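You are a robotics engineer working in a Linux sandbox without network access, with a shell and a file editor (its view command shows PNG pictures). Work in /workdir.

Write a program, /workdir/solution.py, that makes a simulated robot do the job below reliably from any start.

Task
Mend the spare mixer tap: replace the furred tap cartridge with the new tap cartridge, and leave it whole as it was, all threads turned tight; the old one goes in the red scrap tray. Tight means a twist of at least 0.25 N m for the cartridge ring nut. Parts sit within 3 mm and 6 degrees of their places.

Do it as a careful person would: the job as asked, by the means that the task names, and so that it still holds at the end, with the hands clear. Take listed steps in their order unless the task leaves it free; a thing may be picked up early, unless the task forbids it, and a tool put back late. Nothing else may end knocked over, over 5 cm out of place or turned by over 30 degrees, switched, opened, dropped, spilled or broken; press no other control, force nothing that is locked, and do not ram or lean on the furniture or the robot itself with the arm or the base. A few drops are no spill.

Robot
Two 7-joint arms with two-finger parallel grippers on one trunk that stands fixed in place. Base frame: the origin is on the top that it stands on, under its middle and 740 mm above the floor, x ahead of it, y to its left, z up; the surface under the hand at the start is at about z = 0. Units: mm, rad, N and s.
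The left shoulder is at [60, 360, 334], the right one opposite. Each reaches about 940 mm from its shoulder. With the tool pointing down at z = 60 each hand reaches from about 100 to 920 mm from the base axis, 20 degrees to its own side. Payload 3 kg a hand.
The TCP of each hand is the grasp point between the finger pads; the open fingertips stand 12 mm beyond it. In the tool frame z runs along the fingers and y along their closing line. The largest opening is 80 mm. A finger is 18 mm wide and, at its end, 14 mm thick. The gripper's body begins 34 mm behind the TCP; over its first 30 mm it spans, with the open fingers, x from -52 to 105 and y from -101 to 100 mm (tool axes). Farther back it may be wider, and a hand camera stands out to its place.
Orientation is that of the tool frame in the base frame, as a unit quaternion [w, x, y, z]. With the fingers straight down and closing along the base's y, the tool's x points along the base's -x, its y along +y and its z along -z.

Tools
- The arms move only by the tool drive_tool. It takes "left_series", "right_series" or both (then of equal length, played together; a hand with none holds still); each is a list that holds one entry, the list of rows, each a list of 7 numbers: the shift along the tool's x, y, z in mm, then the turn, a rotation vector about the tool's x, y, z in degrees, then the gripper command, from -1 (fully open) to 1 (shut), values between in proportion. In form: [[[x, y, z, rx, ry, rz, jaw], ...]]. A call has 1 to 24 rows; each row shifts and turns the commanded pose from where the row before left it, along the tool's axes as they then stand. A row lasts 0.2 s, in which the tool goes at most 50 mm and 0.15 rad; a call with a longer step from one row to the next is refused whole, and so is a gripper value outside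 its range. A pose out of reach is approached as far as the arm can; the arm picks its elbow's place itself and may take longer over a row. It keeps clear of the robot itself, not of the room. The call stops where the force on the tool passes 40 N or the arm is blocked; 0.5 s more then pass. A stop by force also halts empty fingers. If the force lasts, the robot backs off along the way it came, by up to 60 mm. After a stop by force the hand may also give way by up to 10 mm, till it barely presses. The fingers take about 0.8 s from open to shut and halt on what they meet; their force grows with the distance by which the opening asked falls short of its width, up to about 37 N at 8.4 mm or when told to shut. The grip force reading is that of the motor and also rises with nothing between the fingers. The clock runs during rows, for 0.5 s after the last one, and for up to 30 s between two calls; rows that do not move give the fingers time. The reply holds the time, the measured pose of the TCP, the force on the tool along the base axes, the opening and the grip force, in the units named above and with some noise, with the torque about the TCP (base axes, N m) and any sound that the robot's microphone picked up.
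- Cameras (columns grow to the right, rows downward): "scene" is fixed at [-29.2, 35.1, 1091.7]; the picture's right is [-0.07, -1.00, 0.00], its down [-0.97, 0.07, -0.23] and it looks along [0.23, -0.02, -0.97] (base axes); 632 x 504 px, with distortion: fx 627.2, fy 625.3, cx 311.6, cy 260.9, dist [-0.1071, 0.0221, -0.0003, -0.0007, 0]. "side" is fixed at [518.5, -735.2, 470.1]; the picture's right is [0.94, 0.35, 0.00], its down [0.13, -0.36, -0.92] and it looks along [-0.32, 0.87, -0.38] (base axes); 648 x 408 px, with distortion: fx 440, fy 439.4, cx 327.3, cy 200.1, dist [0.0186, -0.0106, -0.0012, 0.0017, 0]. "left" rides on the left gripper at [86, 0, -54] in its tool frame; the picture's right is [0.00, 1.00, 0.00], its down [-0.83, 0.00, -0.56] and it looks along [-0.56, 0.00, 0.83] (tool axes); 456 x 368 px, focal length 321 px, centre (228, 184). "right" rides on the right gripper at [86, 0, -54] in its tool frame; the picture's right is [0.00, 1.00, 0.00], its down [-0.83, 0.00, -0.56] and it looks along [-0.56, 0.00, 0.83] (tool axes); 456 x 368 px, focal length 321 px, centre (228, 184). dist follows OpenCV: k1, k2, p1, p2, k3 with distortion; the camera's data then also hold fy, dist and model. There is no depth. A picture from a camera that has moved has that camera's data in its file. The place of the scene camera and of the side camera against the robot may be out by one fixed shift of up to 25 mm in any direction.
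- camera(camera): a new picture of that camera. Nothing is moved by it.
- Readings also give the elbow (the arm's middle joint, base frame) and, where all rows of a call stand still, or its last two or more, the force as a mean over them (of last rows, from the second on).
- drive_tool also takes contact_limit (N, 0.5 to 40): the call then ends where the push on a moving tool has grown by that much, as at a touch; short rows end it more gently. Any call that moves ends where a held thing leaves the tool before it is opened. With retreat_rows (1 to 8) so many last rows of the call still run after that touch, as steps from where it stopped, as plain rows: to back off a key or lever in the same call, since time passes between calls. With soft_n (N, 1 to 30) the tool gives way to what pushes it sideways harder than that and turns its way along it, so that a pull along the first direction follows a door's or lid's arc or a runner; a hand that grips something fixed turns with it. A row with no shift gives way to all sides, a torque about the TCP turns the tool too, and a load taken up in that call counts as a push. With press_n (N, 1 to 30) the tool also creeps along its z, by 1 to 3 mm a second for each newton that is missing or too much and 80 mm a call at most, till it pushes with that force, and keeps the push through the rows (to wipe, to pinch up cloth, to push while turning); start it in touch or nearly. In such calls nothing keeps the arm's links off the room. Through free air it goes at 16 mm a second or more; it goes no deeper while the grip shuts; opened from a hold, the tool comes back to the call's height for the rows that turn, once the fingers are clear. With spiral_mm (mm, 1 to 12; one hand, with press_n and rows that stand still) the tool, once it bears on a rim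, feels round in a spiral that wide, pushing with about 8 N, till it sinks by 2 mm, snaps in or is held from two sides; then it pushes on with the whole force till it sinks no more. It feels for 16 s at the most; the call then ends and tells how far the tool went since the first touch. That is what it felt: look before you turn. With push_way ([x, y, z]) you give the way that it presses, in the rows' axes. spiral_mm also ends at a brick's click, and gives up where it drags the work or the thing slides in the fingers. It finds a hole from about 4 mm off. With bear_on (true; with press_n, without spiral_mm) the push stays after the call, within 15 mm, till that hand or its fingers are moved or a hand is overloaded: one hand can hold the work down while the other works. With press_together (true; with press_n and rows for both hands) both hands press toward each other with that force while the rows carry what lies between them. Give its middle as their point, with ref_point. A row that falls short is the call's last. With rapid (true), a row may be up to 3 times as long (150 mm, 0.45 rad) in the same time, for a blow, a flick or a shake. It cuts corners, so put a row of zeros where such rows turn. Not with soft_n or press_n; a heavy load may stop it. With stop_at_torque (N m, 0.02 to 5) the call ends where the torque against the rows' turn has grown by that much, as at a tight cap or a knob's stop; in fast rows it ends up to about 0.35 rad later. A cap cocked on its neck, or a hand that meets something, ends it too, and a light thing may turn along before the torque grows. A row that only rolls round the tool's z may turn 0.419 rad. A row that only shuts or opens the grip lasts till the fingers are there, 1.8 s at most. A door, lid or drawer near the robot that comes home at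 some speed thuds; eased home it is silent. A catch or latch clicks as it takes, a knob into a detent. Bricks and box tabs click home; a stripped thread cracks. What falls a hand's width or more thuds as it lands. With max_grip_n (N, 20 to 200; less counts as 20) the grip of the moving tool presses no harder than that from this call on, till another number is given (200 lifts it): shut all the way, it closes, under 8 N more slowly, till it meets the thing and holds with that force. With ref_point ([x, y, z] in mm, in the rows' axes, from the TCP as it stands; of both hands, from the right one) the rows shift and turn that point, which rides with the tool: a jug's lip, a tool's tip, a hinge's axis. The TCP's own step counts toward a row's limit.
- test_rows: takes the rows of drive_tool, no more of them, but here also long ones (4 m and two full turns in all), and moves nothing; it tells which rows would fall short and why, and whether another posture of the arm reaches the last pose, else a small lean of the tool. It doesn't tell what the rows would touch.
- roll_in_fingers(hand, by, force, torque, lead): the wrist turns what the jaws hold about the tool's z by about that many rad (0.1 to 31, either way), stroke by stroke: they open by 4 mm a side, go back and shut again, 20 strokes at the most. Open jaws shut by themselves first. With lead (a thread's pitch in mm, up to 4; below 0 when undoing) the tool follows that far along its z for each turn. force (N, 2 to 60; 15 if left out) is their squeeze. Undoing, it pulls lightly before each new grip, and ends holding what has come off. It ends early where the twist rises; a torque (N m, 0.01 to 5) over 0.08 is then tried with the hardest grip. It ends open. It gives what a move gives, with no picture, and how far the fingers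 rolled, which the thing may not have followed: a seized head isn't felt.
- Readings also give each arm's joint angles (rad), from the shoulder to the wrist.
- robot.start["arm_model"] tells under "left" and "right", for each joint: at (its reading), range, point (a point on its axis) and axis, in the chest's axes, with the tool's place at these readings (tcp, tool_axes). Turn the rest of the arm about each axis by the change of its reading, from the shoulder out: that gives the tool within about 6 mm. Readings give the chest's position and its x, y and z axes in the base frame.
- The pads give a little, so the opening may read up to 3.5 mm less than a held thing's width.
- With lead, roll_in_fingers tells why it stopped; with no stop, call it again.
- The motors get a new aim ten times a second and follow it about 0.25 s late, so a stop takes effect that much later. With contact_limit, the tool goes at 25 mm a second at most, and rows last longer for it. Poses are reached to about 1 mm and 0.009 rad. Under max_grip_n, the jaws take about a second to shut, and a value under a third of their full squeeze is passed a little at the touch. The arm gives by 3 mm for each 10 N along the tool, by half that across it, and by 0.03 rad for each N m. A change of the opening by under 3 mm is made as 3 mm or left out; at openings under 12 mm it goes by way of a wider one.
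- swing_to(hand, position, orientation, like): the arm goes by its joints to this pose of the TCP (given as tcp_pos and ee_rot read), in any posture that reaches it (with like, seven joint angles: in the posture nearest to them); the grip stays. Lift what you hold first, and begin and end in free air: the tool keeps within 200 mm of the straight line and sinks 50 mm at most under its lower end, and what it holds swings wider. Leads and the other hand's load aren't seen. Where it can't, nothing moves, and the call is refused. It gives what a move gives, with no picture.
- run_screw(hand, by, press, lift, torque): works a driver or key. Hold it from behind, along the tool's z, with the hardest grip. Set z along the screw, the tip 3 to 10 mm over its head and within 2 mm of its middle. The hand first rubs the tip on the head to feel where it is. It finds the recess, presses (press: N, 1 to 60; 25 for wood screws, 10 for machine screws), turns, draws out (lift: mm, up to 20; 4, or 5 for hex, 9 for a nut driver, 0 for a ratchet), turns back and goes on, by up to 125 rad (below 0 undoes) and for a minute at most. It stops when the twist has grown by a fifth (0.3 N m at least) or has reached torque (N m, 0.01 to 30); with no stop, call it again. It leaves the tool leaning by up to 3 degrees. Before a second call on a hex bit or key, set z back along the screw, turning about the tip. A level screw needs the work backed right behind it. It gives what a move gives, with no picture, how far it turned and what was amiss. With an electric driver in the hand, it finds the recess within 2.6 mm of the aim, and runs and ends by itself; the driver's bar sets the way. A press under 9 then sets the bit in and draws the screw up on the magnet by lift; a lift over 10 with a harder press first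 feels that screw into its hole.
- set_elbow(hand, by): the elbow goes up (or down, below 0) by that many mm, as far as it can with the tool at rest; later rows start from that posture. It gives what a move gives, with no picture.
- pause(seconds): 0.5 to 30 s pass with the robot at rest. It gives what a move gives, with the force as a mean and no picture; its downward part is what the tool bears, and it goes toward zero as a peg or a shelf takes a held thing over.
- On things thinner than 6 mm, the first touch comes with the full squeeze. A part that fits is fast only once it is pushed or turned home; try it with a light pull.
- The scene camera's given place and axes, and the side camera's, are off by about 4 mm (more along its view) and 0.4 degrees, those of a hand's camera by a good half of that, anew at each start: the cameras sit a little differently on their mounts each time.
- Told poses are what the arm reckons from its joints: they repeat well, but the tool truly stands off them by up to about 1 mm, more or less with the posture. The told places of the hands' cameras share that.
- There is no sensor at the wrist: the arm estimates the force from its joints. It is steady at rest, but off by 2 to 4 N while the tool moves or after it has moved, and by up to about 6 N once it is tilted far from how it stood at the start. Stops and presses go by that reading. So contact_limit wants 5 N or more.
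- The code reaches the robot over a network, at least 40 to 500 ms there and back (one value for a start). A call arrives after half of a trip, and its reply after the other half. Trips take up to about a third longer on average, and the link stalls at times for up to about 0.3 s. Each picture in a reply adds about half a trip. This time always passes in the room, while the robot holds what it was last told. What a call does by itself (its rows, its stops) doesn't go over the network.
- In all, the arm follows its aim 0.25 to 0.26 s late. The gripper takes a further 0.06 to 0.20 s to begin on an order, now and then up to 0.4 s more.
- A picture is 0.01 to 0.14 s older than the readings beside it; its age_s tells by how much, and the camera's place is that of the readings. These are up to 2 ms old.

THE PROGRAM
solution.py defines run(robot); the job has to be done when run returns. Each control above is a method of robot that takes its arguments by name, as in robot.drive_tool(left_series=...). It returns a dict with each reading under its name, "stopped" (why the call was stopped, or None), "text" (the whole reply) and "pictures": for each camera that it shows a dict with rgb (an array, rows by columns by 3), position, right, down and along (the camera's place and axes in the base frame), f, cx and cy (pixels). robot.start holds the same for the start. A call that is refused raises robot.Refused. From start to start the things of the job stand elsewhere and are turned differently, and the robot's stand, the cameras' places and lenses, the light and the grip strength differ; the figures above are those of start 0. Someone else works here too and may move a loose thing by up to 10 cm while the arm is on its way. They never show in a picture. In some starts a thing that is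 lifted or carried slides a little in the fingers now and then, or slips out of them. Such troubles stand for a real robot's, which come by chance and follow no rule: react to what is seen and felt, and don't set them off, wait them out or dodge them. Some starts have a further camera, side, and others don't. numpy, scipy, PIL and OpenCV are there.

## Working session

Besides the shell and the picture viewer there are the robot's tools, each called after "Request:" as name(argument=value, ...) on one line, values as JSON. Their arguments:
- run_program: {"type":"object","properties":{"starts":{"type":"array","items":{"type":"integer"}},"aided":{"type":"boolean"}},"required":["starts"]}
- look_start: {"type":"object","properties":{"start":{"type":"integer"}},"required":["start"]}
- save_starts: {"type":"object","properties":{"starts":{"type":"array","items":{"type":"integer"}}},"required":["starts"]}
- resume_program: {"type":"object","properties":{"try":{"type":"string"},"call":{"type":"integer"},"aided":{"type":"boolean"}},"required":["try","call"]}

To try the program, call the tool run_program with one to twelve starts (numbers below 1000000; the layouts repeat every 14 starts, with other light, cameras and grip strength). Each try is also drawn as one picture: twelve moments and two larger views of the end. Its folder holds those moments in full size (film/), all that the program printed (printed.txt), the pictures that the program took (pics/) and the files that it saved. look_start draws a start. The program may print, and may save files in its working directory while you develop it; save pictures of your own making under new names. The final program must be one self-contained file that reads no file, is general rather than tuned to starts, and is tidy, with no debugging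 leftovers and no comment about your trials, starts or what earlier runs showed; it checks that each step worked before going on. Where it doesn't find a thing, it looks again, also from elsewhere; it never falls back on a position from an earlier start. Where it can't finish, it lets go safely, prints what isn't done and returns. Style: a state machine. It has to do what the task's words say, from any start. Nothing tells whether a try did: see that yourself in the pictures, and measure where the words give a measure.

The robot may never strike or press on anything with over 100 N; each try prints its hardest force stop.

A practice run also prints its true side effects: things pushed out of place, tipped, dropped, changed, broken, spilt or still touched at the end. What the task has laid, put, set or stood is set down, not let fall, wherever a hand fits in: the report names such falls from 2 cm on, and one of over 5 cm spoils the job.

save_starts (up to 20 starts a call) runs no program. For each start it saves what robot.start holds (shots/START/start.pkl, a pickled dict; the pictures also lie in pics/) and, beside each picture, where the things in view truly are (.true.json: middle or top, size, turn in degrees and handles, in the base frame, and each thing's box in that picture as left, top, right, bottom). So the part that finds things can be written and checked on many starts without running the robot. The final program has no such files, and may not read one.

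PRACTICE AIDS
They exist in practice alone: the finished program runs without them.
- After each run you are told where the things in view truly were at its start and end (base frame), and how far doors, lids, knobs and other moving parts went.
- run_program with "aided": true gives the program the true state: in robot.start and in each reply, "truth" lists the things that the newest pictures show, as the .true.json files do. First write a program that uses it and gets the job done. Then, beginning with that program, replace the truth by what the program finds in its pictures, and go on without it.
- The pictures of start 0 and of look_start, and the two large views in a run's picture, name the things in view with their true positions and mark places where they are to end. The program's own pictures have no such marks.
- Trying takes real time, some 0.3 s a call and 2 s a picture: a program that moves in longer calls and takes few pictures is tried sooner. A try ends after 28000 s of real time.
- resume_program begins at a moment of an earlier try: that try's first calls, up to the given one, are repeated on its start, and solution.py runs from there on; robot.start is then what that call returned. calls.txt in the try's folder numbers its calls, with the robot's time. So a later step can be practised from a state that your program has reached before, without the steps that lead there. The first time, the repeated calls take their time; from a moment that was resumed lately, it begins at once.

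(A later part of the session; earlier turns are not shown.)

```bash
cd /workdir; ls; ls dev dev/src; wc -l dev/src/*; cat dev/build.sh; cat dev/c.sh
```

```text
__pycache__
dev
pics
runs
shots
solution.py
start0
dev:
build.sh
c.sh
dbg.py
dims.pkl
dims2.pkl
drop.py
ed.py
k1.py
kin.py
lever.pkl
lg.py
lib0.py
lib1.py
log.py
m1.png
m2.png
m3.png
mk_mounts.py
mont.py
mounts.pkl
mounts3.pkl
pr.sh
pv.py
sh.py
src
src_v1
src_v2
stub.py
t0.py
t1.py
t10.py
t11.py
t12.py
t13.py
t14.py
t15.py
t16.py
t17.py
t18.py
t19.py
t2.py
t20.py
t21.py
t3.py
t4.py
t5.py
t6.py
t7.py
t8.py
t9.py
x1.py
x2.py
x3.py

dev/src:
a_head.py
b_view.py
c_survey.py
d_parts.py
e_motion.py
f_job.py
   91 dev/src/a_head.py
   91 dev/src/b_view.py
   88 dev/src/c_survey.py
  255 dev/src/d_parts.py
  378 dev/src/e_motion.py
  801 dev/src/f_job.py
 1704 total
#!/bin/bash
# build.sh [extra dev files...]
cd /workdir; cat dev/src/[a-y]_*.py > solution.py; for f in "$@"; do cat $f >> solution.py; done; python3 -m py_compile solution.py && wc -l solution.py
#!/bin/bash
grep -v -E '^  [0-9]+ (drive|pic|set_e|swing|test)' /workdir/runs/$1*/dbg.txt | cut -c1-${2:-150}
```

```bash
cd /workdir; cat dev/src/a_head.py dev/src/b_view.py dev/src/c_survey.py
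```

```text
"""Mend the spare mixer tap: change its cartridge and put the old one in the scrap tray.

The job is a state machine (class Job, at the end). Lengths are in mm and angles in degrees. A
hand's pose is the array [x, y, z, yaw, pitch]: yaw is the way its camera faces, and pitch swings
the fingertips from straight down toward that way, so the closing line always stays level.
"""
import re
from contextlib import suppress
from copy import copy
from enum import Enum, auto
from functools import cached_property
from itertools import count, product
from typing import NamedTuple

import cv2
import numpy as np
from scipy import ndimage, optimize
from scipy.spatial.transform import Rotation

UP = np.array([0.0, 0.0, 1.0])


class Trouble(Exception):
    """A step did not work out; the state machine may try it again."""


class Stuck(Exception):
    """The job cannot be finished."""


# ---------------------------------------------------------------------------------- geometry

def wrap(angle):
    return (angle + 180.0) % 360.0 - 180.0


def unit(vector):
    return vector / np.linalg.norm(vector, axis=-1, keepdims=True)


def level(angle):
    """The level unit vector that points at this angle from the base's x axis."""
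    angle = np.radians(angle)
    return np.stack([np.cos(angle), np.sin(angle), 0.0 * angle], axis=-1)


def bearing(vector):
    return np.degrees(np.arctan2(vector[..., 1], vector[..., 0]))


def point(place, z):
    return np.array([place[0], place[1], z], float)


def pose_at(place, z, yaw, pitch=0.0):
    return np.array([place[0], place[1], z, yaw, pitch], float)


def tool_axes(pose):
    """The tool's x, y and z axes, as columns, for one pose or an array of them."""
    ahead, pitch = level(pose[..., 3]), np.radians(pose[..., 4:5])
    x = -np.cos(pitch) * ahead - np.sin(pitch) * UP
    z = np.sin(pitch) * ahead - np.cos(pitch) * UP
    return np.stack([x, np.cross(z, x), z], axis=-1)


def pose_of(place, axes):
    """The pose of a tool with these axes, leaving out any slant of its closing line."""
    yaw = bearing(axes[:, 1]) - 90
    return np.r_[place, yaw, np.degrees(np.arctan2(axes[:, 2] @ level(yaw), -axes[2, 2]))]


def apart(a, b):
    """The level distance between places."""
    return np.linalg.norm(a[..., :2] - b[..., :2], axis=-1)


def raised(pose, height):
    return pose + [0, 0, height, 0, 0]


def backed_off(pose, distance):
    """The pose moved back along its own fingers."""
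    return pose - distance * tool_axes(pose)[..., 2] @ np.eye(3, 5)


def distance_to_segment(points, a, b):
    along = np.clip((points - a) @ (b - a) / max((b - a) @ (b - a), 1e-9), 0, 1)
    return np.linalg.norm(points - a - along[..., None] * (b - a), axis=-1)


# ---------------------------------------------------------------------------------- pictures

TABLE_TINT = np.array([-0.14, 0.0, -0.25])       # log red, green and blue less log green


class View:
    """One picture with the camera that took it."""

    def __init__(self, picture):
        self.rgb = np.ascontiguousarray(picture["rgb"][..., :3])
        self.told_origin = np.array(picture["position"], float)
        self.told_axes = unit(np.array([picture[k] for k in ("right", "down", "along")], float))
        self.focal = np.array([picture["f"], picture.get("fy", picture["f"])], float)
        self.centre = np.array([picture["cx"], picture["cy"]], float) - 0.5
        self.lens = np.array(picture.get("dist", np.zeros(5)), float)
        self.origin, self.axes = self.told_origin, self.told_axes

    def correct(self, mount):
        """Apply the error of the camera's mount: a shift and a turn, in the camera's own axes."""
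        self.origin = self.told_origin + mount[:3] @ self.told_axes
        self.axes = Rotation.from_rotvec(np.radians(mount[3:])).as_matrix() @ self.told_axes
        return self

    def project(self, points):
        """The pixels of these points; far outside the picture for those that it cannot show."""
        local = (points - self.origin) @ self.axes.T
        flat = local[..., :2] / np.maximum(local[..., 2:], 1e-3)
        square = np.minimum((flat ** 2).sum(axis=-1, keepdims=True), 2.0)
        return flat * (1 + self.lens[0] * square + self.lens[1] * square ** 2) * self.focal + self.centre

    def on_level(self, pixels, z):
        """The points at height z that these pixels show."""
        seen = flat = (np.asarray(pixels, float) - self.centre) / self.focal
        for _ in range(5):
            square = (flat ** 2).sum(axis=-1, keepdims=True)
            flat = seen / (1 + self.lens[0] * square + self.lens[1] * square ** 2)
        rays = flat @ self.axes[:2] + self.axes[2]
        return self.origin + rays * (z - self.origin[2]) / np.minimum(rays[..., 2:], -1e-3)

    def from_above(self, image, points):
        """An image of this view, redrawn on a grid of points; zero where it shows nothing."""
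        pixels = np.clip(self.project(points), -10, 5000).astype(np.float32)
        return cv2.remap(image.astype(np.float32), pixels, None, cv2.INTER_LINEAR)

    @cached_property
    def logs(self):
        """Log red, green and blue, with the colour cast taken out by the table's known green."""
        logs = np.log(cv2.GaussianBlur(self.rgb.astype(np.float32), (0, 0), 0.7) + 12)
        tint = logs - logs[..., 1:2]
        green = (tint[..., 0] < -0.02) & (tint[..., 2] < -0.05) & (tint @ [0.65, 0, 0.35] < -0.09)
        if green.mean() > 0.05:
            logs -= np.clip(np.median(tint[green], axis=0) - TABLE_TINT, -0.15, 0.15).astype(np.float32)
        return logs

    @cached_property
    def blue(self):
        r, g, b = cv2.split(self.logs)
        return np.clip(np.minimum((b - g) / 0.2, (b - r - 0.12) / 0.3), 0, 1)

    @cached_property
    def red(self):
        r, g, b = cv2.split(self.logs)
        return (r - g > 0.45) & (g - b < 0.6 * (r - g))

    @cached_property
    def table(self):
        r, g, b = cv2.split(self.logs)
        return (g - 0.65 * r - 0.35 * b > 0.08) & (g > r + 0.01) & (g > b)

    @cached_property
    def edges(self):
        """Each pixel's edge, fine and blurred: its strength times the phasor of twice its direction."""
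        image = cv2.GaussianBlur(np.sqrt(self.rgb.astype(np.float32) + 6), (0, 0), 0.8)
        slope = (cv2.Scharr(image, -1, 1, 0) + 1j * cv2.Scharr(image, -1, 0, 1)) / 32
        phasor = (slope ** 2).mean(axis=2)
        strength = np.sqrt(abs(phasor)) + 1e-6
        phasor /= strength * (ndimage.maximum_filter(strength, 5) + 2.5 * np.median(strength) + 0.02)
        return [ndimage.gaussian_filter(phasor, blur) for blur in (0.0, 1.8)]


def blobs(mask):
    """The connected patches of a mask, each as an array of (column, row) pairs."""
    labels, _ = ndimage.label(mask, np.ones((3, 3)))
    return [np.argwhere(labels[box] == n + 1)[:, ::-1] + [box[1].start, box[0].start]
            for n, box in enumerate(ndimage.find_objects(labels))]


def disc(radius):
    return cv2.getStructuringElement(cv2.MORPH_ELLIPSE, (2 * round(radius) + 1,) * 2)


# ------------------------------------------------------------------------- the table from afar

CELL = 4.0
GRID = np.dstack([*np.meshgrid(np.arange(-100, 900, CELL), np.arange(-850, 850, CELL), indexing="ij"),
                  np.zeros((250, 425))])
PLATE, PLINTH, TRAY = (80, 60), (50, 42), (65, 50)       # half lengths and half widths
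TRAY_FLOOR, TRAY_RIM = 4.0, 25.0


def spot_tap(view):
    """The middle of the tap's dark plate with the white plinth on it, or None."""
    points = GRID + 10 * UP
    table = view.from_above(view.table, points)
    grey = view.from_above(~view.table & ~view.red, points)
    light = view.from_above(view.logs.mean(axis=2), points)
    x, y = np.meshgrid(*[np.arange(-32, 33) * CELL] * 2, indexing="ij")
    best = np.zeros(table.shape)
    for angle in range(0, 180, 10):
        cos, sin, _ = level(angle)

        def box(half, margin):
            return (abs(x * cos + y * sin) < half[0] + margin) & (abs(y * cos - x * sin) < half[1] + margin)

        def mean(image, area):
            return cv2.filter2D(image, -1, (area / area.sum()).astype(np.float32))

        contrast = mean(light, box(PLINTH, -3) & ~box(PLINTH, -14)) - mean(light, box(PLATE, -3) & ~box(PLINTH, 4))
        score = mean(grey, box(PLATE, -3)) ** 3 * mean(table, box(PLATE, 18) & ~box(PLATE, 6))
        best = np.maximum(best, score * np.clip(contrast / 0.3, 0, 1))
    return GRID[np.unravel_index(best.argmax(), best.shape)] if best.max() > 0.3 else None


def spot_tray(view):
    """The tray's middle, the way its long side runs, and whether all of it shows; or None."""
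    points = GRID + 0.8 * TRAY_RIM * UP
    table = view.from_above(view.table, points) > 0.5
    found = []
    for cells in blobs(view.from_above(view.red, points) > 0.5):
        outline = GRID[cells[:, 1], cells[:, 0], :2].astype(np.float32)
        middle, size, angle = cv2.minAreaRect(outline)
        patch = np.zeros(table.shape, np.uint8)
        cv2.fillConvexPoly(patch, cv2.convexHull(cells.astype(np.int32)), 1)
        border = cv2.dilate(patch, disc(4)) > cv2.dilate(patch, disc(2))
        misfit = abs(max(size) - 2 * TRAY[0]) + abs(min(size) - 2 * TRAY[1])
        if min(size) > 40 and max(size) < 175 and table[border].mean() > 0.4:
            found.append((misfit, point(middle, 0), angle + 90 * (size[1] > size[0])))
    if not found:
        return None
    misfit, middle, angle = min(found, key=lambda item: item[0])
    return middle, angle, misfit < 25


def spot_tray_floor(view, near):
    """A place that surely lies well inside the tray, even if only a piece of the tray shows; or None."""
    distance = apart(GRID, near)
    patches = blobs((view.from_above(view.red, GRID + 0.7 * TRAY_RIM * UP) > 0.5) & (distance < 200))
    if not patches:
        return None
    hull = cv2.convexHull(np.vstack([cells for cells in patches if len(cells) > max(map(len, patches)) / 5]))
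    depth = CELL * ndimage.distance_transform_edt(cv2.fillConvexPoly(np.zeros(distance.shape, np.uint8), hull, 1))
    best = np.unravel_index((np.minimum(depth, 48) - distance / 8).argmax(), depth.shape)
    return GRID[best] if depth[best] > 36 else None


def spot_blue(view):
    """Where the blue body of the new cartridge shows, or None."""
    points = GRID + 22 * UP
    blue, table = view.from_above(view.blue, points), view.from_above(view.table, points)
    around = cv2.filter2D(table, -1, disc(12) / disc(12).sum())
    amount = cv2.filter2D(blue, -1, disc(6).astype(np.float32)) * CELL ** 2
    off_mast = apart(GRID, np.zeros(2)) > 85
    score = cv2.GaussianBlur(amount * around * off_mast, (0, 0), 2)
    return GRID[np.unravel_index(score.argmax(), score.shape)] if score.max() > 70 else None


def spot_loose(view, near, span):
    """Places within the span where something small lies on the table, the likeliest first."""
    points = GRID + 15 * UP
    table, other = view.from_above(view.table, points), view.from_above(~view.table, points)
    ring = disc(16) - np.pad(disc(10), 6)
    inner, around, shown = (cv2.filter2D(image, -1, area / area.sum())
                            for image, area in ((other, disc(4)), (table, ring), (table + other, ring)))
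    distance = apart(GRID, near)
    score = cv2.GaussianBlur(inner * around / np.maximum(shown, 0.3), (0, 0), 1.2)
    peaks = (score == ndimage.maximum_filter(score, 9)) & (score > 0.25) & (distance < span)
    return GRID[peaks][np.argsort((distance / span / 3 - score)[peaks])]
```

```bash
cd /workdir; cat dev/src/d_parts.py
```

```text
# ------------------------------------------------------------------------------------ shapes

CHANCE = 0.15           # the share of its edges that a thing may seem to show where it is not
MOUNT_ERROR = np.array([2.0, 2.0, 2.0, 0.2, 0.2, 0.2])


class Lie:
    """How a thing lies: the middle of its foot, and its axes (front, side, own up) as columns."""

    def __init__(self, foot, axes=np.eye(3)):
        self.foot, self.axes = np.array(foot, float), axes

    @classmethod
    def standing(cls, place, z=0.0, heading=0.0):
        return cls(point(place, z), np.stack([level(heading), level(heading + 90), UP], axis=1))

    @property
    def heading(self):
        return bearing(self.axes[:, 1]) - 90

    @property
    def tilt(self):
        return np.degrees(np.arccos(np.clip(self.axes[2, 2], -1, 1)))

    def at(self, points):
        return self.foot + np.asarray(points, float) @ self.axes.T

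    @classmethod
    def of_tool(cls, pose):
        return cls(pose[:3], tool_axes(pose))

    def local(self, points):
        return (points - self.foot) @ self.axes

    def out_of(self, frame):
        """This lie, given within that frame, as it is outside of it."""
        return Lie(frame.at(self.foot), frame.axes @ self.axes)

    def within(self, frame):
        return Lie(frame.local(self.foot), frame.axes.T @ self.axes)

    def nudged(self, change):
        """Turned about the origin by the last three numbers, and shifted by the first three."""
        return self.out_of(Lie(change[:3], Rotation.from_rotvec(change[3:], degrees=True).as_matrix()))


class Solid:
    """A profile of (radius, height) corners, swept round an upright axis or round a rectangle."""

    SPACING = 3.0

    def __init__(self, profile, half=(0.0, 0.0), ahead=0.0, slope=0.0):
        self.half, self.ahead, self.slope, self.base = np.array(half, float), ahead, slope, 0.0
        profile = np.array(profile, float)
        self.mask = np.zeros((600, 200), np.uint8)
        cv2.fillPoly(self.mask, [np.rint(4 * profile).astype(np.int32)], 1)
        self.mask = cv2.erode(self.mask, disc(2))

        arc = max(int(profile[:, 0].max() / 2.2), 5)
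        track = []              # place, outward direction, turn and straight length of each piece of the sweep
        for quarter, corner in enumerate([(1, 1), (-1, 1), (-1, -1), (1, -1)]):
            corner, side = point(self.half * corner, 0), 2 * half[quarter % 2]
            track += [(corner, 90 * (quarter + (n + 0.5) / arc), 90 / arc, 0) for n in range(arc)]
            pieces = int(np.ceil(side / (1.5 * self.SPACING)))
            track += [(corner + side * (n + 0.5) / pieces * level(90 * quarter + 180), 90 * quarter + 90, 0,
                       side / pieces) for n in range(pieces)]
        runs = np.diff(profile, axis=0)
        normals = unit(runs[:, ::-1] * [1, -1])
        edges = []              # place, run, the normals on either side, and whether it is a crease
        for place, angle, turn, straight in track:
            def swept(flat, aside=0.0):
                return flat[0] * level(angle + aside) + flat[1] * UP

            for corner, before, after in zip(profile[1:], normals, normals[1:]):
                run = (straight + corner[0] * np.radians(turn)) * level(angle + 90)
                edges.append((place + swept(corner), run, swept(before), swept(after), before @ after < 0.75))
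            for corner, run, normal in zip(profile, runs, normals) if turn else ():
                pieces = int(np.ceil(np.linalg.norm(run) / self.SPACING)) * (normal[0] > 0.2)
                edges += [(place + swept(corner + run * (n + 0.5) / pieces), swept(run) / pieces,
                           swept(normal, -turn / 2), swept(normal, turn / 2), False) for n in range(pieces)]
        self.places, self.runs, self.before, self.after, self.crease = map(np.array, zip(*edges))
        for vectors in (self.places, self.runs):
            vectors[:, 2] += slope * vectors[:, 0]
        self.places[:, 0] += ahead

    def lifted(self, height):
        solid = copy(self)
        solid.places, solid.base = self.places + height * UP, height
        return solid

    def holds(self, points):
        x, y, z = points[..., 0] - self.ahead, points[..., 1], points[..., 2] - self.base
        radius = np.hypot(np.maximum(abs(x) - self.half[0], 0), np.maximum(abs(y) - self.half[1], 0))
        cells = np.rint(4 * np.array([z - self.slope * x, radius])).astype(int)
        return self.mask[np.clip(cells[0], 0, 599), np.clip(cells[1], 0, 199)] & (cells[0] > 1)


class Outline:
    """The edges that a thing made of these solids shows in a view, when it lies so."""

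    def __init__(self, solids, lie, view):
        eye, places, runs = lie.local(view.origin), [], []
        for solid in solids:
            before, after = ((normals * (eye - solid.places)).sum(axis=1) > 0 for normals in (solid.before, solid.after))
            shown = (before != after) | (solid.crease & before)
            places.append(solid.places[shown])
            runs.append(solid.runs[shown])
        places, runs = np.vstack(places), np.vstack(runs)
        rays = places + np.geomspace(1, 140, 32)[:, None, None] * unit(eye - places)
        pixels = view.project(lie.at(places))
        shown = ~np.any([solid.holds(rays) for solid in solids], axis=(0, 1))
        shown &= ((pixels > 2) & (pixels < np.array(view.rgb.shape[1::-1]) - 3)).all(axis=1)
        run = (view.project(lie.at(places + runs)) - pixels)[shown] @ [1, 1j] + 1e-9
        spots = pixels[shown] @ [1, 1j]
        gaps = (spots[:, None] - spots) * abs(run) / run
        crowd = ((abs(gaps.real) <= abs(run) / 2) & (abs(gaps.imag) < 2)).sum(axis=1)
        self.view, self.places = view, places[shown]
        self.lengths, self.across = abs(run) / crowd, -np.conj(run) / run

    def found(self, points, blurred=False):
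        """How well the picture shows each piece of edge, if the pieces are at these points."""
        pixels = self.view.project(points)
        edges = ndimage.map_coordinates(self.view.edges[blurred], [pixels[..., 1], pixels[..., 0]], order=1)
        return (edges * self.across).real

    def match(self, points, blurred=False):
        return self.found(points, blurred) @ self.lengths

    def share(self, lie):
        """The share of the edges that the picture shows, among those of the direction that does worst."""
        weights = self.lengths * (1 + (self.across * np.exp(0.25j * np.pi * np.arange(8))[:, None]).real) ** 2
        return (weights @ self.found(lie.at(self.places)) / (weights.sum(axis=1) + 20)).min()


class Fit(NamedTuple):
    """A lie, the pixels of edge that speak for it, and the share of its edges in the view that shows it worst."""
    lie: Lie
    gain: float
    share: float


def best_of(fits):
    return max(fits, key=lambda found: found.gain * max(found.share, 0.01))


def polish(values, outlines_at, cost):
    """Minimise a cost on the blurred edges and then on the fine ones, with the outlines renewed in between."""
    for blurred in (True, False, False):
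        outlines = outlines_at(values)
        values = optimize.minimize(cost, values, (outlines, blurred), method="L-BFGS-B",
                                   options={"eps": 0.02, "maxiter": 25}).x
    return values, outlines


def fit(solids, lie, views, leeway, frame=None):
    """Bring the lie into line with the pictures, within the leeway for its shift and turn along the frame's axes."""
    frame, leeway = frame or Lie(lie.at(solids[0].places.mean(axis=0))), np.array(leeway, float)
    start, free = lie.within(frame), leeway > 0

    def moved(values):
        change = np.zeros(6)
        change[free] = values
        return start.nudged(change).out_of(frame)

    def cost(values, outlines, blurred):
        lie = moved(values)
        return 3 * ((values / leeway[free]) ** 2).sum() - sum(o.match(lie.at(o.places), blurred) for o in outlines)

    values, outlines = polish(np.zeros(free.sum()), lambda x: [Outline(solids, moved(x), view) for view in views], cost)
    gain = -cost(values, outlines, False) - CHANCE * sum(outline.lengths.sum() for outline in outlines)
    return Fit(moved(values), gain, min(outline.share(moved(values)) for outline in outlines))


def search(solids, lies, view, span, leeway):
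    """Try each of these lies at level shifts within the span; fit the likeliest, and return the best fit."""
    steps = np.linspace(-span, span, int(span / 1.25) + 1)
    shifts = np.array([(x, y, 0) for x, y in product(steps, steps)])
    likely = []
    for lie in lies:
        outline = Outline(solids, lie, view)
        gains = outline.match(lie.at(outline.places) + shifts[:, None], True) - CHANCE / 2 * outline.lengths.sum()
        likely.append((gains.max(), Lie(lie.foot + shifts[gains.argmax()], lie.axes)))
    likely.sort(key=lambda item: -item[0])
    return best_of(fit(solids, lie, [view], leeway) for _, lie in likely[:6])


def calibrate(solids, lie, views):
    """From views all round a standing thing, find both where it stands and the error of the camera's mount."""
    def placed(values):
        for view in views:
            view.correct(values[3:])
        return Lie.standing(lie.foot[:2] + values[:2], 0.0, lie.heading + values[2])

    def cost(values, outlines, blurred):
        lie = placed(values)
        return 10 * ((values[3:] / MOUNT_ERROR) ** 2).sum() - sum(o.match(lie.at(o.places), blurred) for o in outlines)

    values, _ = polish(np.zeros(9), lambda x: [Outline(solids, placed(x), view) for view in views], cost)
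    return placed(values), values[3:]


# ------------------------------------------------------------------------------------- parts

class Part:
    """A round part. Its heights count from its foot."""

    def __init__(self, name, solids, seat, grips, balls, falls):
        self.name, self.solids = name, solids
        self.seat = seat                            # the height of its foot when it is home in the tap
        self.grips = grips                          # heights at which the TCP may hold it, with its width there
        self.grip, self.width = grips[0]
        self.balls = np.array(balls, float)         # x, y, z, radius: they enclose it
        self.falls = falls                          # how else it may rest: roll, dip, headings worth trying
        self.middle = self.balls[0, :3]
        self.skin = np.vstack([solid.places for solid in solids])

    def lowest(self, lie):
        return lie.at(self.skin)[:, 2].min()

    def rests(self, place, z):
        """The ways in which it may rest at a place, on a level surface at height z."""
        for roll, dip, headings in [(0, 0, 48 if len(self.solids) > 1 else 1)] + self.falls:
            for heading in np.arange(headings) * 360 / headings:
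                lie = Lie((0, 0, 0), Rotation.from_euler("xyz", [roll, dip, heading], degrees=True).as_matrix())
                yield Lie(point(place - lie.at(self.middle), z - self.lowest(lie)), lie.axes)


TAP = [Solid([(0, 18), (26.8, 18), (23.2, 22), (23.2, 78.2), (20.5, 78.2), (20.5, 94.5), (19, 94.5), (19, 61), (0, 61)]),
       Solid([(0, 0), (1, 0), (1, 6.5), (0, 6.5)], half=(77.9, 57.7)),
       Solid([(0, 6.5), (11.9, 6.5), (11.9, 13), (10.7, 16.1), (8.1, 17.9), (0, 18)], half=(37.4, 33))]
CARTRIDGE = [(17.4, 34.3), (16.6, 35.1), (12, 35.1), (12, 47.8), (10.8, 49), (4.7, 49), (4.7, 66), (3.6, 67.5), (0, 68)]
LEVER = Part("lever",
             [Solid([(0, 0), (20.7, 0), (20.4, 22.4), (17.2, 24.8), (12, 26.8), (0, 27.5)]),
              Solid([(0, 22.5), (9.2, 22.5), (10.7, 24), (10.7, 25.3), (9.2, 26.8), (0, 26.8)],
                    half=(28.4, 0), ahead=49.1, slope=0.12)],
             seat=113.5, grips=[(14.3, 42.0), (4.0, 42.0)], falls=[(180, -3, 48), (90, 7, 48), (-90, 7, 48)],
             balls=[(0, 0, 14, 24), (38, 0, 24, 13), (58, 0, 26, 13), (78, 0, 28, 13)])
NUT = Part("ring nut",
           [Solid([(21.5, 13.5), (21.5, 0), (24.7, 0), (24.9, 11), (23.6, 16), (20.5, 20.5), (17, 24), (12.5, 24.5),
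                   (12.5, 13.5), (21.5, 13.5), (21.5, 13)])],
           seat=84.0, grips=[(13.3, 50.0), (8.0, 50.0)], falls=[(180, 0, 1), (90, 0, 24)], balls=[(0, 0, 12, 27)])
OLD = Part("old cartridge", [Solid([(0, 0), (16.5, 0), (17.4, 1.1)] + CARTRIDGE)],
           seat=61.0, grips=[(50.3, 24.0), (52.8, 24.0), (20.0, 35.0)], falls=[(90, 0, 36)],
           balls=[(0, 0, 18, 23), (0, 0, 54, 20)])
NEW = Part("new cartridge", [Solid([(0, 0), (16.5, 0), (17.3, 1.1), (17.3, 8.7), (17.4, 8.7)] + CARTRIDGE)],
           seat=OLD.seat, grips=OLD.grips, falls=OLD.falls, balls=OLD.balls)
MOUTH, STEM_TOP = 95.0, 129.0
THREAD_PITCH, THREAD_TURN = 1.5, 1080.0


def assembly(parts):
    """The tap with these parts in their places."""
    return TAP + [solid.lifted(part.seat) for part in parts for solid in part.solids]
```

```bash
cd /workdir; cat dev/src/e_motion.py
```

```text
# ------------------------------------------------------------------------------------ motion

LAYERS = np.linspace(0, 275, 16)        # whatever is large and has not been seen past counts as this high
STIFFNESS = 2.3                 # N for each mm that the hand is held back along its fingers
FINGERTIP = 12.3                # beyond the TCP
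MAST = [((0, 0, 0), (0, 0, 60), 45), ((-60, 0, 92), (50, 0, 92), 33), ((-10, 0, 100), (-190, 0, 1000), 24)]
HAND = np.array([(x, y, z, 27) for x in (-24, 8) for y in (-76, -38, 0, 38, 76) for z in (-60, -85)]
                + [(86, 0, -54, 22), (55, 0, -72, 16), (-52, 0, -34, 0), (105, 0, -34, 0)]
                + [(0, 0, z, 54) for z in (-130, -175, -220)], float)      # balls: x, y, z, radius
FINGERS = np.array(list(product((-9.5, 0, 9.5), (-22, -12, -1.5, 1.5, 12, 22), np.arange(13, -35, -4.0))))  # from the pads
CAMERA, CAMERA_AIM = np.array([86.0, 0.0, -54.0]), np.array([-0.62, 0.0, 0.78])
NO_LOAD = np.zeros((0, 4))
FOREARM = np.array([(0, 0, 56), (0, 78, 54), (75, 80, 45), (145, 50, 48), (215, 0, 58)], float)   # back, inward, radius


def fingertip_drop(pitch):
    """How far the fingers' lowest corner is under the TCP."""
    return FINGERTIP * np.cos(np.radians(pitch)) + 9 * abs(np.sin(np.radians(pitch)))


def block(place, height, radius, heading=0.0, half=(0.0, 0.0)):
    """An upright box with rounded corners; with no half length and half width, a cylinder."""
    return point(place, 0), level(heading + np.array([0.0, 90.0])), np.array(half, float), radius, height


class Room:
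    """What the hands must keep clear of."""

    def __init__(self):
        self.to_wall = np.zeros(GRID.shape[:2])
        self.to_clutter = np.zeros((len(LAYERS), *GRID.shape[:2]))
        self.things = {}        # name: blocks
        self.arms = []

    def columns(self):
        return MAST + [(point(arm.shoulder, 0), point(arm.shoulder, z), radius)
                       for arm in self.arms for z, radius in ((70, 82), (334, 60))]

    def map(self, overhead, close, small):
        """Map the large things and the walls. Space is free where a view shows the table through it."""
        def shows_table(view, z=0.0):
            return ndimage.binary_erosion(view.from_above(view.table, GRID + z * UP) > 0.5, iterations=1 + int(z / 100))

        def around(place, radius):
            return apart(GRID, place) < radius

        seen = np.any([shows_table(view) for view in overhead], axis=0)
        hidden = [(overhead[0].on_level(overhead[0].project(point(arm.shoulder, z)), 0), 110 + z / 6)
                  for arm in self.arms for z in range(0, 420, 30)]
        free = np.any([seen, GRID[..., 0] < 0] + [around(*patch) for patch in small + hidden], axis=0)
        solid = cv2.morphologyEx((~free).astype(np.uint8), cv2.MORPH_CLOSE, disc(3))
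        large = cv2.dilate(cv2.morphologyEx(solid, cv2.MORPH_OPEN, disc(90 / CELL)), disc(44 / CELL)) & solid
        empty = [np.any([large == 0] + [shows_table(view, z) for view in overhead + close], axis=0) for z in LAYERS]
        self.to_clutter = ndimage.distance_transform_edt(empty, sampling=(LAYERS[1], CELL, CELL))

        for view in close:
            seen |= shows_table(view) & around(view.origin, 1.3 * view.origin[2])
        inside = cv2.morphologyEx(seen.astype(np.uint8), cv2.MORPH_OPEN, disc(6)).astype(bool)
        for arm in self.arms:
            inside |= around(arm.shoulder, 170) | around(arm.home, 140)
        hull = cv2.convexHull(np.argwhere(inside)[:, ::-1].astype(np.int32))
        self.to_wall = ndimage.distance_transform_edt(cv2.fillConvexPoly(np.zeros_like(solid), hull, 1)) * CELL - 20

    def clearance(self, centres, radii, mover=None, ignore=()):
        """How far each of these balls is from the nearest obstacle, the table apart."""
        z = centres[..., 2]
        cells = np.array([z / LAYERS[1], *np.moveaxis((centres - GRID[0, 0])[..., :2] / CELL, -1, 0)])
        gap = np.hypot(ndimage.map_coordinates(self.to_clutter, cells, order=1, mode="nearest"),
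                       np.maximum(z - LAYERS[-1], 0))
        gap = np.minimum(gap, ndimage.map_coordinates(self.to_wall, cells[1:], order=1, mode="nearest"))
        for name, blocks in self.things.items():
            for middle, axes, half, radius, height in () if name in ignore else blocks:
                aside = np.linalg.norm(np.maximum(abs((centres - middle) @ axes.T) - half, 0), axis=-1)
                gap = np.minimum(gap, np.hypot(np.maximum(aside - radius, 0), np.maximum(z - height, 0)))
        limbs = [limb for arm in self.arms if arm is not mover and "arms" not in ignore for limb in arm.limbs()]
        for a, b, radius in self.columns() + limbs:
            gap = np.minimum(gap, distance_to_segment(centres, np.array(a, float), np.array(b, float)) - radius)
        return gap - radii


class Arm:
    """One arm: its reach, its way round obstacles, and the calls that move it."""

    UPPER, FORE, WRIST_BACK, WRIST_ASIDE = 326.6, 392.8, 207.0, 88.0
    SPAN = (196.0, 702.0)       # least and greatest distance from the shoulder to the wrist
    ROOMY, TIGHT = 16.0, 3.0    # the clearance wanted on the way, and the least at a grasp

    def __init__(self, robot, side, room):
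        self.robot, self.side, self.room = robot, side, room
        self.reply = robot.start
        self.shoulder = np.array([60.0, 360.0 if side == "left" else -360.0, 334.0])
        self.twist_middle = 45.0 if side == "right" else -45.0
        self.pose = np.zeros(5)                     # the commanded pose
        self.pose = self.home = self.measured()
        self.way_back = None                        # where its sweep out of the way began
        self.opening = 80.0                         # the commanded opening
        self.load = NO_LOAD                         # balls round the held part, in the tool's axes
        self.grip = 0.0                             # the opening at which that part is held
        self.latched = False                        # whether the last catch that it heard snapped in, or popped out
        self.mount = np.zeros(6)                    # the error of the hand camera's told place
        room.arms.append(self)

    # Readings.

    def call(self, control, **arguments):
        self.reply = getattr(self.robot, control)(**arguments)
        for sound in re.findall(r"\b(?:snap|pop)\b", self.reply["text"]):
            self.latched = sound == "snap"

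    def read(self, name):
        return np.array(self.reply[f"{self.side}_{name}"], float)

    def tool(self):
        return Lie(self.read("tcp_pos"), Rotation.from_quat(np.roll(self.read("ee_rot"), -1)).as_matrix())

    def measured(self):
        pose = pose_of(self.read("tcp_pos"), self.tool().axes)
        pose[3] = self.pose[3] + wrap(pose[3] - self.pose[3])
        return pose

    def force(self):
        return self.read("mean force" if f"{self.side}_mean force" in self.reply else "wrist_force")

    def look(self):
        return View(self.robot.camera(camera=self.side)["pictures"][self.side]).correct(self.mount)

    # The arm's shape, reckoned for the posture with the elbow up.

    def polar(self, pose):
        """Bearing and distance from the shoulder, height, twist of the wrist, and pitch."""
        away = pose[..., :3] - self.shoulder
        twist = wrap(pose[..., 3] - bearing(away) - self.twist_middle) + self.twist_middle
        return np.stack([bearing(away), np.hypot(away[..., 0], away[..., 1]), pose[..., 2], twist, pose[..., 4]], -1)

    def unpolar(self, polar):
        place = self.shoulder + level(polar[..., 0]) * polar[..., 1:2]
        return np.stack([place[..., 0], place[..., 1], polar[..., 2], polar[..., 0] + polar[..., 3], polar[..., 4]], -1)

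    def joints(self, poses):
        """The elbow, the wrist, and the margin of reach at these poses."""
        fingers = tool_axes(poses)[..., 2]
        flange = poses[..., :3] - self.WRIST_BACK * fingers
        outward = level(bearing(flange - self.shoulder))
        aside = unit(outward - fingers * (outward * fingers).sum(axis=-1, keepdims=True))
        wrist = flange - self.WRIST_ASIDE * aside
        span = np.linalg.norm(wrist - self.shoulder, axis=-1, keepdims=True)
        toward = (wrist - self.shoulder) / span
        along = (self.UPPER ** 2 - self.FORE ** 2 + span ** 2) / (2 * span)
        upward = unit(UP - toward * toward[..., 2:])
        elbow = self.shoulder + along * toward + np.sqrt(np.maximum(self.UPPER ** 2 - along ** 2, 0)) * upward
        polar = self.polar(poses)
        forearm = unit(wrist - elbow)
        bend = np.degrees(np.arctan2((forearm * aside).sum(axis=-1), (forearm * fingers).sum(axis=-1))) + 12
        margins = [span[..., 0] - self.SPAN[0], self.SPAN[1] - span[..., 0], bend + 20,
                   150 - abs(polar[..., 3] - self.twist_middle), 156 - abs(polar[..., 0])]
        return elbow, wrist, np.min(margins, axis=0)

    def posture(self, pose):
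        """The joint angles of the posture with the elbow up, near enough to choose it by."""
        elbow, wrist, _ = self.joints(pose)
        turn = bearing(wrist - self.shoulder)
        upper, fore, fingers = (np.degrees(np.arctan2(limb @ level(turn), limb[2])) for limb in
                                (elbow - self.shoulder, wrist - elbow, tool_axes(pose)[:, 2]))
        upper, fore, mirror = upper - 14.6, fore % 360 + 12.1, np.sign(self.twist_middle)
        twist = self.polar(pose)[3] + wrap(self.polar(pose)[0] - turn)
        return np.radians([mirror * turn, upper, 0, fore - upper, 0, wrap(fingers - fore), -mirror * twist])

    def limbs(self):
        elbow, wrist, _ = self.joints(self.pose)
        across, axes = level(self.polar(self.pose)[0] + 90), tool_axes(self.pose)
        palm = self.pose[:3] - 60 * axes[:, 2]
        return [(self.shoulder - 70 * across, self.shoulder + 70 * across, 60), (self.shoulder, elbow, 62),
                (elbow, wrist, 70), (wrist, palm, 70), (palm - 70 * axes[:, 1], palm + 70 * axes[:, 1], 60)]

    def clearance(self, poses, ignore=(), opening=None):
        """The clearance of the hand, its load and the forearm at each pose; below 0 if out of reach."""
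        half = (self.opening if opening is None else opening) / 2
        fingers = [(0, sign * (half + out), z, radius) for sign in (-1, 1)
                   for out, z, radius in ((8, 2, 11), (11, -12, 13), (14, -26, 15))]
        balls = np.vstack([HAND, fingers, self.load])
        elbow, wrist, reach = self.joints(poses)
        centres = poses[..., None, :3] + balls[:, :3] @ np.swapaxes(tool_axes(poses), -1, -2)
        inward = level(bearing(wrist - self.shoulder) + 2 * self.twist_middle)
        forearm = wrist[..., None, :] + FOREARM[:, :2] @ np.stack([unit(elbow - wrist), inward], axis=-2)
        gaps = self.room.clearance(np.concatenate([centres, forearm], axis=-2), np.r_[balls[:, 3], FOREARM[:, 2]],
                                   self, ignore)
        over_table = (centres[..., :len(HAND), 2] - HAND[:, 3]).min(axis=-1)
        return np.where(reach < 0, reach - 100, np.minimum(gaps.min(axis=-1), over_table))

    # Planning.

    def cost(self, poses, back, ignore=(), opening=None):
        """What speaks against each pose, come to from so far back: little room, a folded arm, a twisted wrist."""
        way = np.stack([backed_off(poses, distance) for distance in np.linspace(0, back, 3 if back else 1)])
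        room = self.clearance(way, ignore, opening).min(axis=0)
        span = np.linalg.norm(self.joints(poses)[1] - self.shoulder, axis=-1)
        strain = np.maximum(abs(span - 455) - 225, 0) + abs(self.polar(poses)[..., 3]) / 20
        return np.where(room > self.TIGHT, strain - np.minimum(room, 40) / 2 - np.minimum(room, 15) + 35, np.inf)

    def routes(self, goal, start=None, ignore=()):
        """Free ways to the goal, the lowest first; each is a list of legs, each an array of poses."""
        start = self.pose if start is None else start
        a, b = self.polar(start), self.polar(goal)
        ends = self.clearance(np.array([start, goal]), ignore)
        wanted = min(self.ROOMY, ends.min() - 1)
        share = np.linspace(0, 1, 21)[:, None]
        turns = (share, np.clip(2.5 * share, 0, 1), np.clip(2.5 * share - 1.5, 0, 1))
        heights = [None] + [max(a[2], b[2]) + rise for rise in (0, 25, 55, 90, 140, 200, 270, 340)]
        for height, bulge, turn in product(heights, (0, 60, -60, 140, -140), turns):
            across = a + (b - a) * np.hstack([share] * 3 + [turn] * 2)
            across[:, 1] += bulge * np.sin(np.pi * share[:, 0])
            if height is not None:
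                across[:, 2] = height
            legs = [np.linspace(a, across[0], 9), across, np.linspace(across[-1], b, 9)]
            legs = [self.unpolar(leg) for leg in legs if np.ptp(leg, axis=0).max() > 0.01]
            if not legs or self.clearance(np.vstack(legs), ignore).min() >= wanted:
                yield legs

    def series(self, poses, openings=None):
        poses = np.vstack([self.pose, poses])
        axes = tool_axes(poses)
        shifts = np.einsum("nij,ni->nj", axes[:-1], np.diff(poses[:, :3], axis=0))
        turns = Rotation.from_matrix(np.swapaxes(axes[:-1], 1, 2) @ axes[1:]).as_rotvec(degrees=True)
        grips = 1 - np.array(openings or [self.opening] * len(shifts)) / 40
        return {f"{self.side}_series": [np.c_[shifts, turns, grips].tolist()]}

    def can_follow(self, poses):
        return not self.robot.test_rows(**self.series(poses)).get(f"{self.side} hand would fall short")

    def can_turn(self, start, end):
        """Tell whether the hand, now above the start, could turn to its yaw, go down to it and turn on to the end."""
        above = raised(start, self.pose[2] - start[2])
        turn = self.polar(start)[3] - self.polar(self.pose)[3]
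        return self.can_follow([*np.linspace(above - [0, 0, 0, turn, 0], above, 4), *np.linspace(start, end, 4)])

    # Moving.

    def drive(self, poses, openings=None, **options):
        """Play these poses, one a row. Tells whether the call was stopped by a touch or a twist."""
        for first in range(0, len(poses), 24):
            batch = np.array(poses[first:first + 24])
            self.call("drive_tool", **self.series(batch, openings), **options)
            stopped, short = self.reply["stopped"], "as far as the arm can" in self.reply["text"]
            self.pose = batch[-1]
            if stopped or short:
                self.pose = raised(self.measured(), -self.force()[2] / STIFFNESS)
            if len(self.load) and self.read("opening") < self.grip - 3:
                raise Trouble("the part has slipped")
            if short or (stopped and (not options or "left the tool" in stopped)):
                raise Trouble(f"the {self.side} arm was stopped: {stopped or 'out of reach'}")
            if stopped:
                return True
        return False

    def steps(self, leg, step):
        """The leg cut into rows."""
        leg = np.vstack([self.pose, leg])
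        leg[:, 3] = np.unwrap(leg[:, 3], period=360)
        change = np.diff(leg, axis=0)
        cost = np.maximum(np.linalg.norm(change[:, :3], axis=1) / step, np.hypot(change[:, 3], change[:, 4]) / 8)
        clock = np.r_[0, np.cumsum(cost + 1e-6)]
        ticks = np.linspace(0, clock[-1], int(np.ceil(clock[-1])) + 1)[1:]
        return np.stack([np.interp(ticks, clock, column) for column in leg.T], axis=1)

    def move(self, pose, step=20.0, rest=0, **options):
        """Go straight to the pose, and rest there for so many rows."""
        return self.drive([*self.steps([pose], step)] + [pose] * rest, **options)

    def travel(self, goal, then=(), ignore=()):
        """Go round the obstacles to the goal, if the arm can do that and then go on as told."""
        for _, legs in zip(range(5), self.routes(goal, ignore=ignore)):
            corners = [pose for leg in legs for pose in (leg[2::2] if len(leg) > 9 else leg[-1:])]
            if self.can_follow(corners + list(then) or [goal]):
                for leg in legs:
                    self.drive(self.steps(leg, 25.0 if len(self.load) else 40.0))
                return True
        return False

    def reach(self, poses, costs, back, onward=0.0):
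        """Go and wait so far behind the best of these poses that the arm can go on to; return that pose."""
        for index in np.argsort(costs)[:20]:
            if np.isfinite(costs[index]) and self.travel(backed_off(poses[index], back), [raised(poses[index], onward)]):
                self.raise_elbow()
                self.settle()
                return poses[index]
        return None

    def settle(self, tolerance=1.1):
        """In free air: if the reckoned pose has drifted from the measured one, go to it anew."""
        goal = self.pose
        for _ in range(2):
            error = self.measured() - goal
            if np.linalg.norm(error[:3]) > tolerance or abs(wrap(error[3:])).max() > 0.9:
                self.pose = self.measured()
                self.move(goal, rest=1)

    def jaws(self, *openings):
        """Take the fingers through these openings, one a row, and return the opening that they reach."""
        openings = np.clip(openings + openings[-1:], 0, 80).tolist()
        self.opening = openings[-1]
        self.drive([self.pose] * len(openings), openings)
        return float(self.read("opening"))

    def lower(self, pose):
        """Go down to the pose, the last of the way slowly, and stop at a touch."""
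        near = raised(pose, np.clip(self.pose[2] - pose[2], 0, 9))
        rows = [*self.steps([near], 4), *np.linspace(near, pose, 6)[1:], pose, pose]
        self.drive(rows, contact_limit=9)

    def press(self, force, depth):
        """Push straight down with up to this force, but no more than so deep, or till a catch snaps in."""
        z = floor = self.measured()[2]
        while (push := self.force()[2]) < force - 2 and z > floor - depth and not self.latched:
            self.move(raised(self.pose, -min(0.7 * (force - push) + 1, 9) / STIFFNESS), step=2, rest=3)
            sunk, z = z - self.measured()[2], self.measured()[2]
            if sunk < 0.4 and self.force()[2] < push + 1:
                break
        self.ease()

    def ease(self):
        """Take the push off what the hand bears on, without pulling at it."""
        z = self.measured()[2]
        for _ in range(3):
            if self.force()[2] > 6 and self.measured()[2] < z + 1:
                self.move(raised(self.pose, (self.force()[2] - 3) / STIFFNESS / 1.5), step=4, rest=2)
        self.pose = raised(self.measured(), -max(self.force()[2], 0) / STIFFNESS / 1.5)

    def feel_in(self):
        """Bear on a rim and feel round in a spiral, till what the hand holds sinks home."""
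        self.drive([self.pose] * 3, press_n=12, spiral_mm=4)
        self.pose = self.measured()

    def roll(self, **options):
        """Let the wrist screw on what the fingers hold. Tells whether the twist rose to the torque asked."""
        wrist = self.read("joint angles")[6]
        self.call("roll_in_fingers", hand=self.side, **options)
        self.pose = self.pose - [0, 0, 0, np.sign(self.twist_middle) * np.degrees(self.read("joint angles")[6] - wrist), 0]
        self.pose, self.opening = self.measured(), float(self.read("opening"))
        return "torque asked" in (self.reply["stopped"] or "")

    def untwist(self):
        """In free air: get back into the usual posture, if the wrist has been wound out of it."""
        if abs(self.read("joint angles") - self.posture(self.pose)).max() > 0.8:
            self.swing(self.pose)

    def raise_elbow(self):
        rise = self.joints(self.pose)[0][2] - self.read("elbow")[2]
        if rise > 6:
            self.call("set_elbow", hand=self.side, by=float(rise + 10))

    def swing(self, pose):
        """Go to a pose in free air by the joints, into the posture with the elbow up."""
        turn = np.roll(Rotation.from_matrix(tool_axes(pose)).as_quat(), 1)
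        try:
            self.call("swing_to", hand=self.side, position=pose[:3].tolist(), orientation=turn.tolist(),
                      like=self.posture(pose).tolist())
        except self.robot.Refused:
            return
        self.pose = pose
        if self.reply["stopped"]:
            raise Stuck(f"the {self.side} arm has met something: {self.reply['stopped']}")

    def aloft(self, turn):
        """The high pose in which the arm points this way; behind the robot it stretches its elbow away."""
        distance = np.interp(np.abs(turn), (70, 110), (420, 490))
        return self.unpolar(np.stack(np.broadcast_arrays(turn, distance, 430.0, 0.0, 0.0), axis=-1))

    def sweep(self, turn):
        """Sweep round the shoulder till the arm points this way: slowly and by feel, as it may be unseen."""
        start = self.polar(self.pose)
        for end in np.linspace(start[0], turn, int(abs(turn - start[0]) // 50) + 2)[1:]:
            touched = self.drive(self.steps(self.aloft(np.linspace(self.polar(self.pose)[0], end, 9))[1:], 40.0),
                                 contact_limit=14)
            if touched:
                self.move(self.aloft(self.polar(self.pose)[0] - 8 * np.sign(turn - start[0])))
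            self.swing(self.pose)
            if touched:
                return
```

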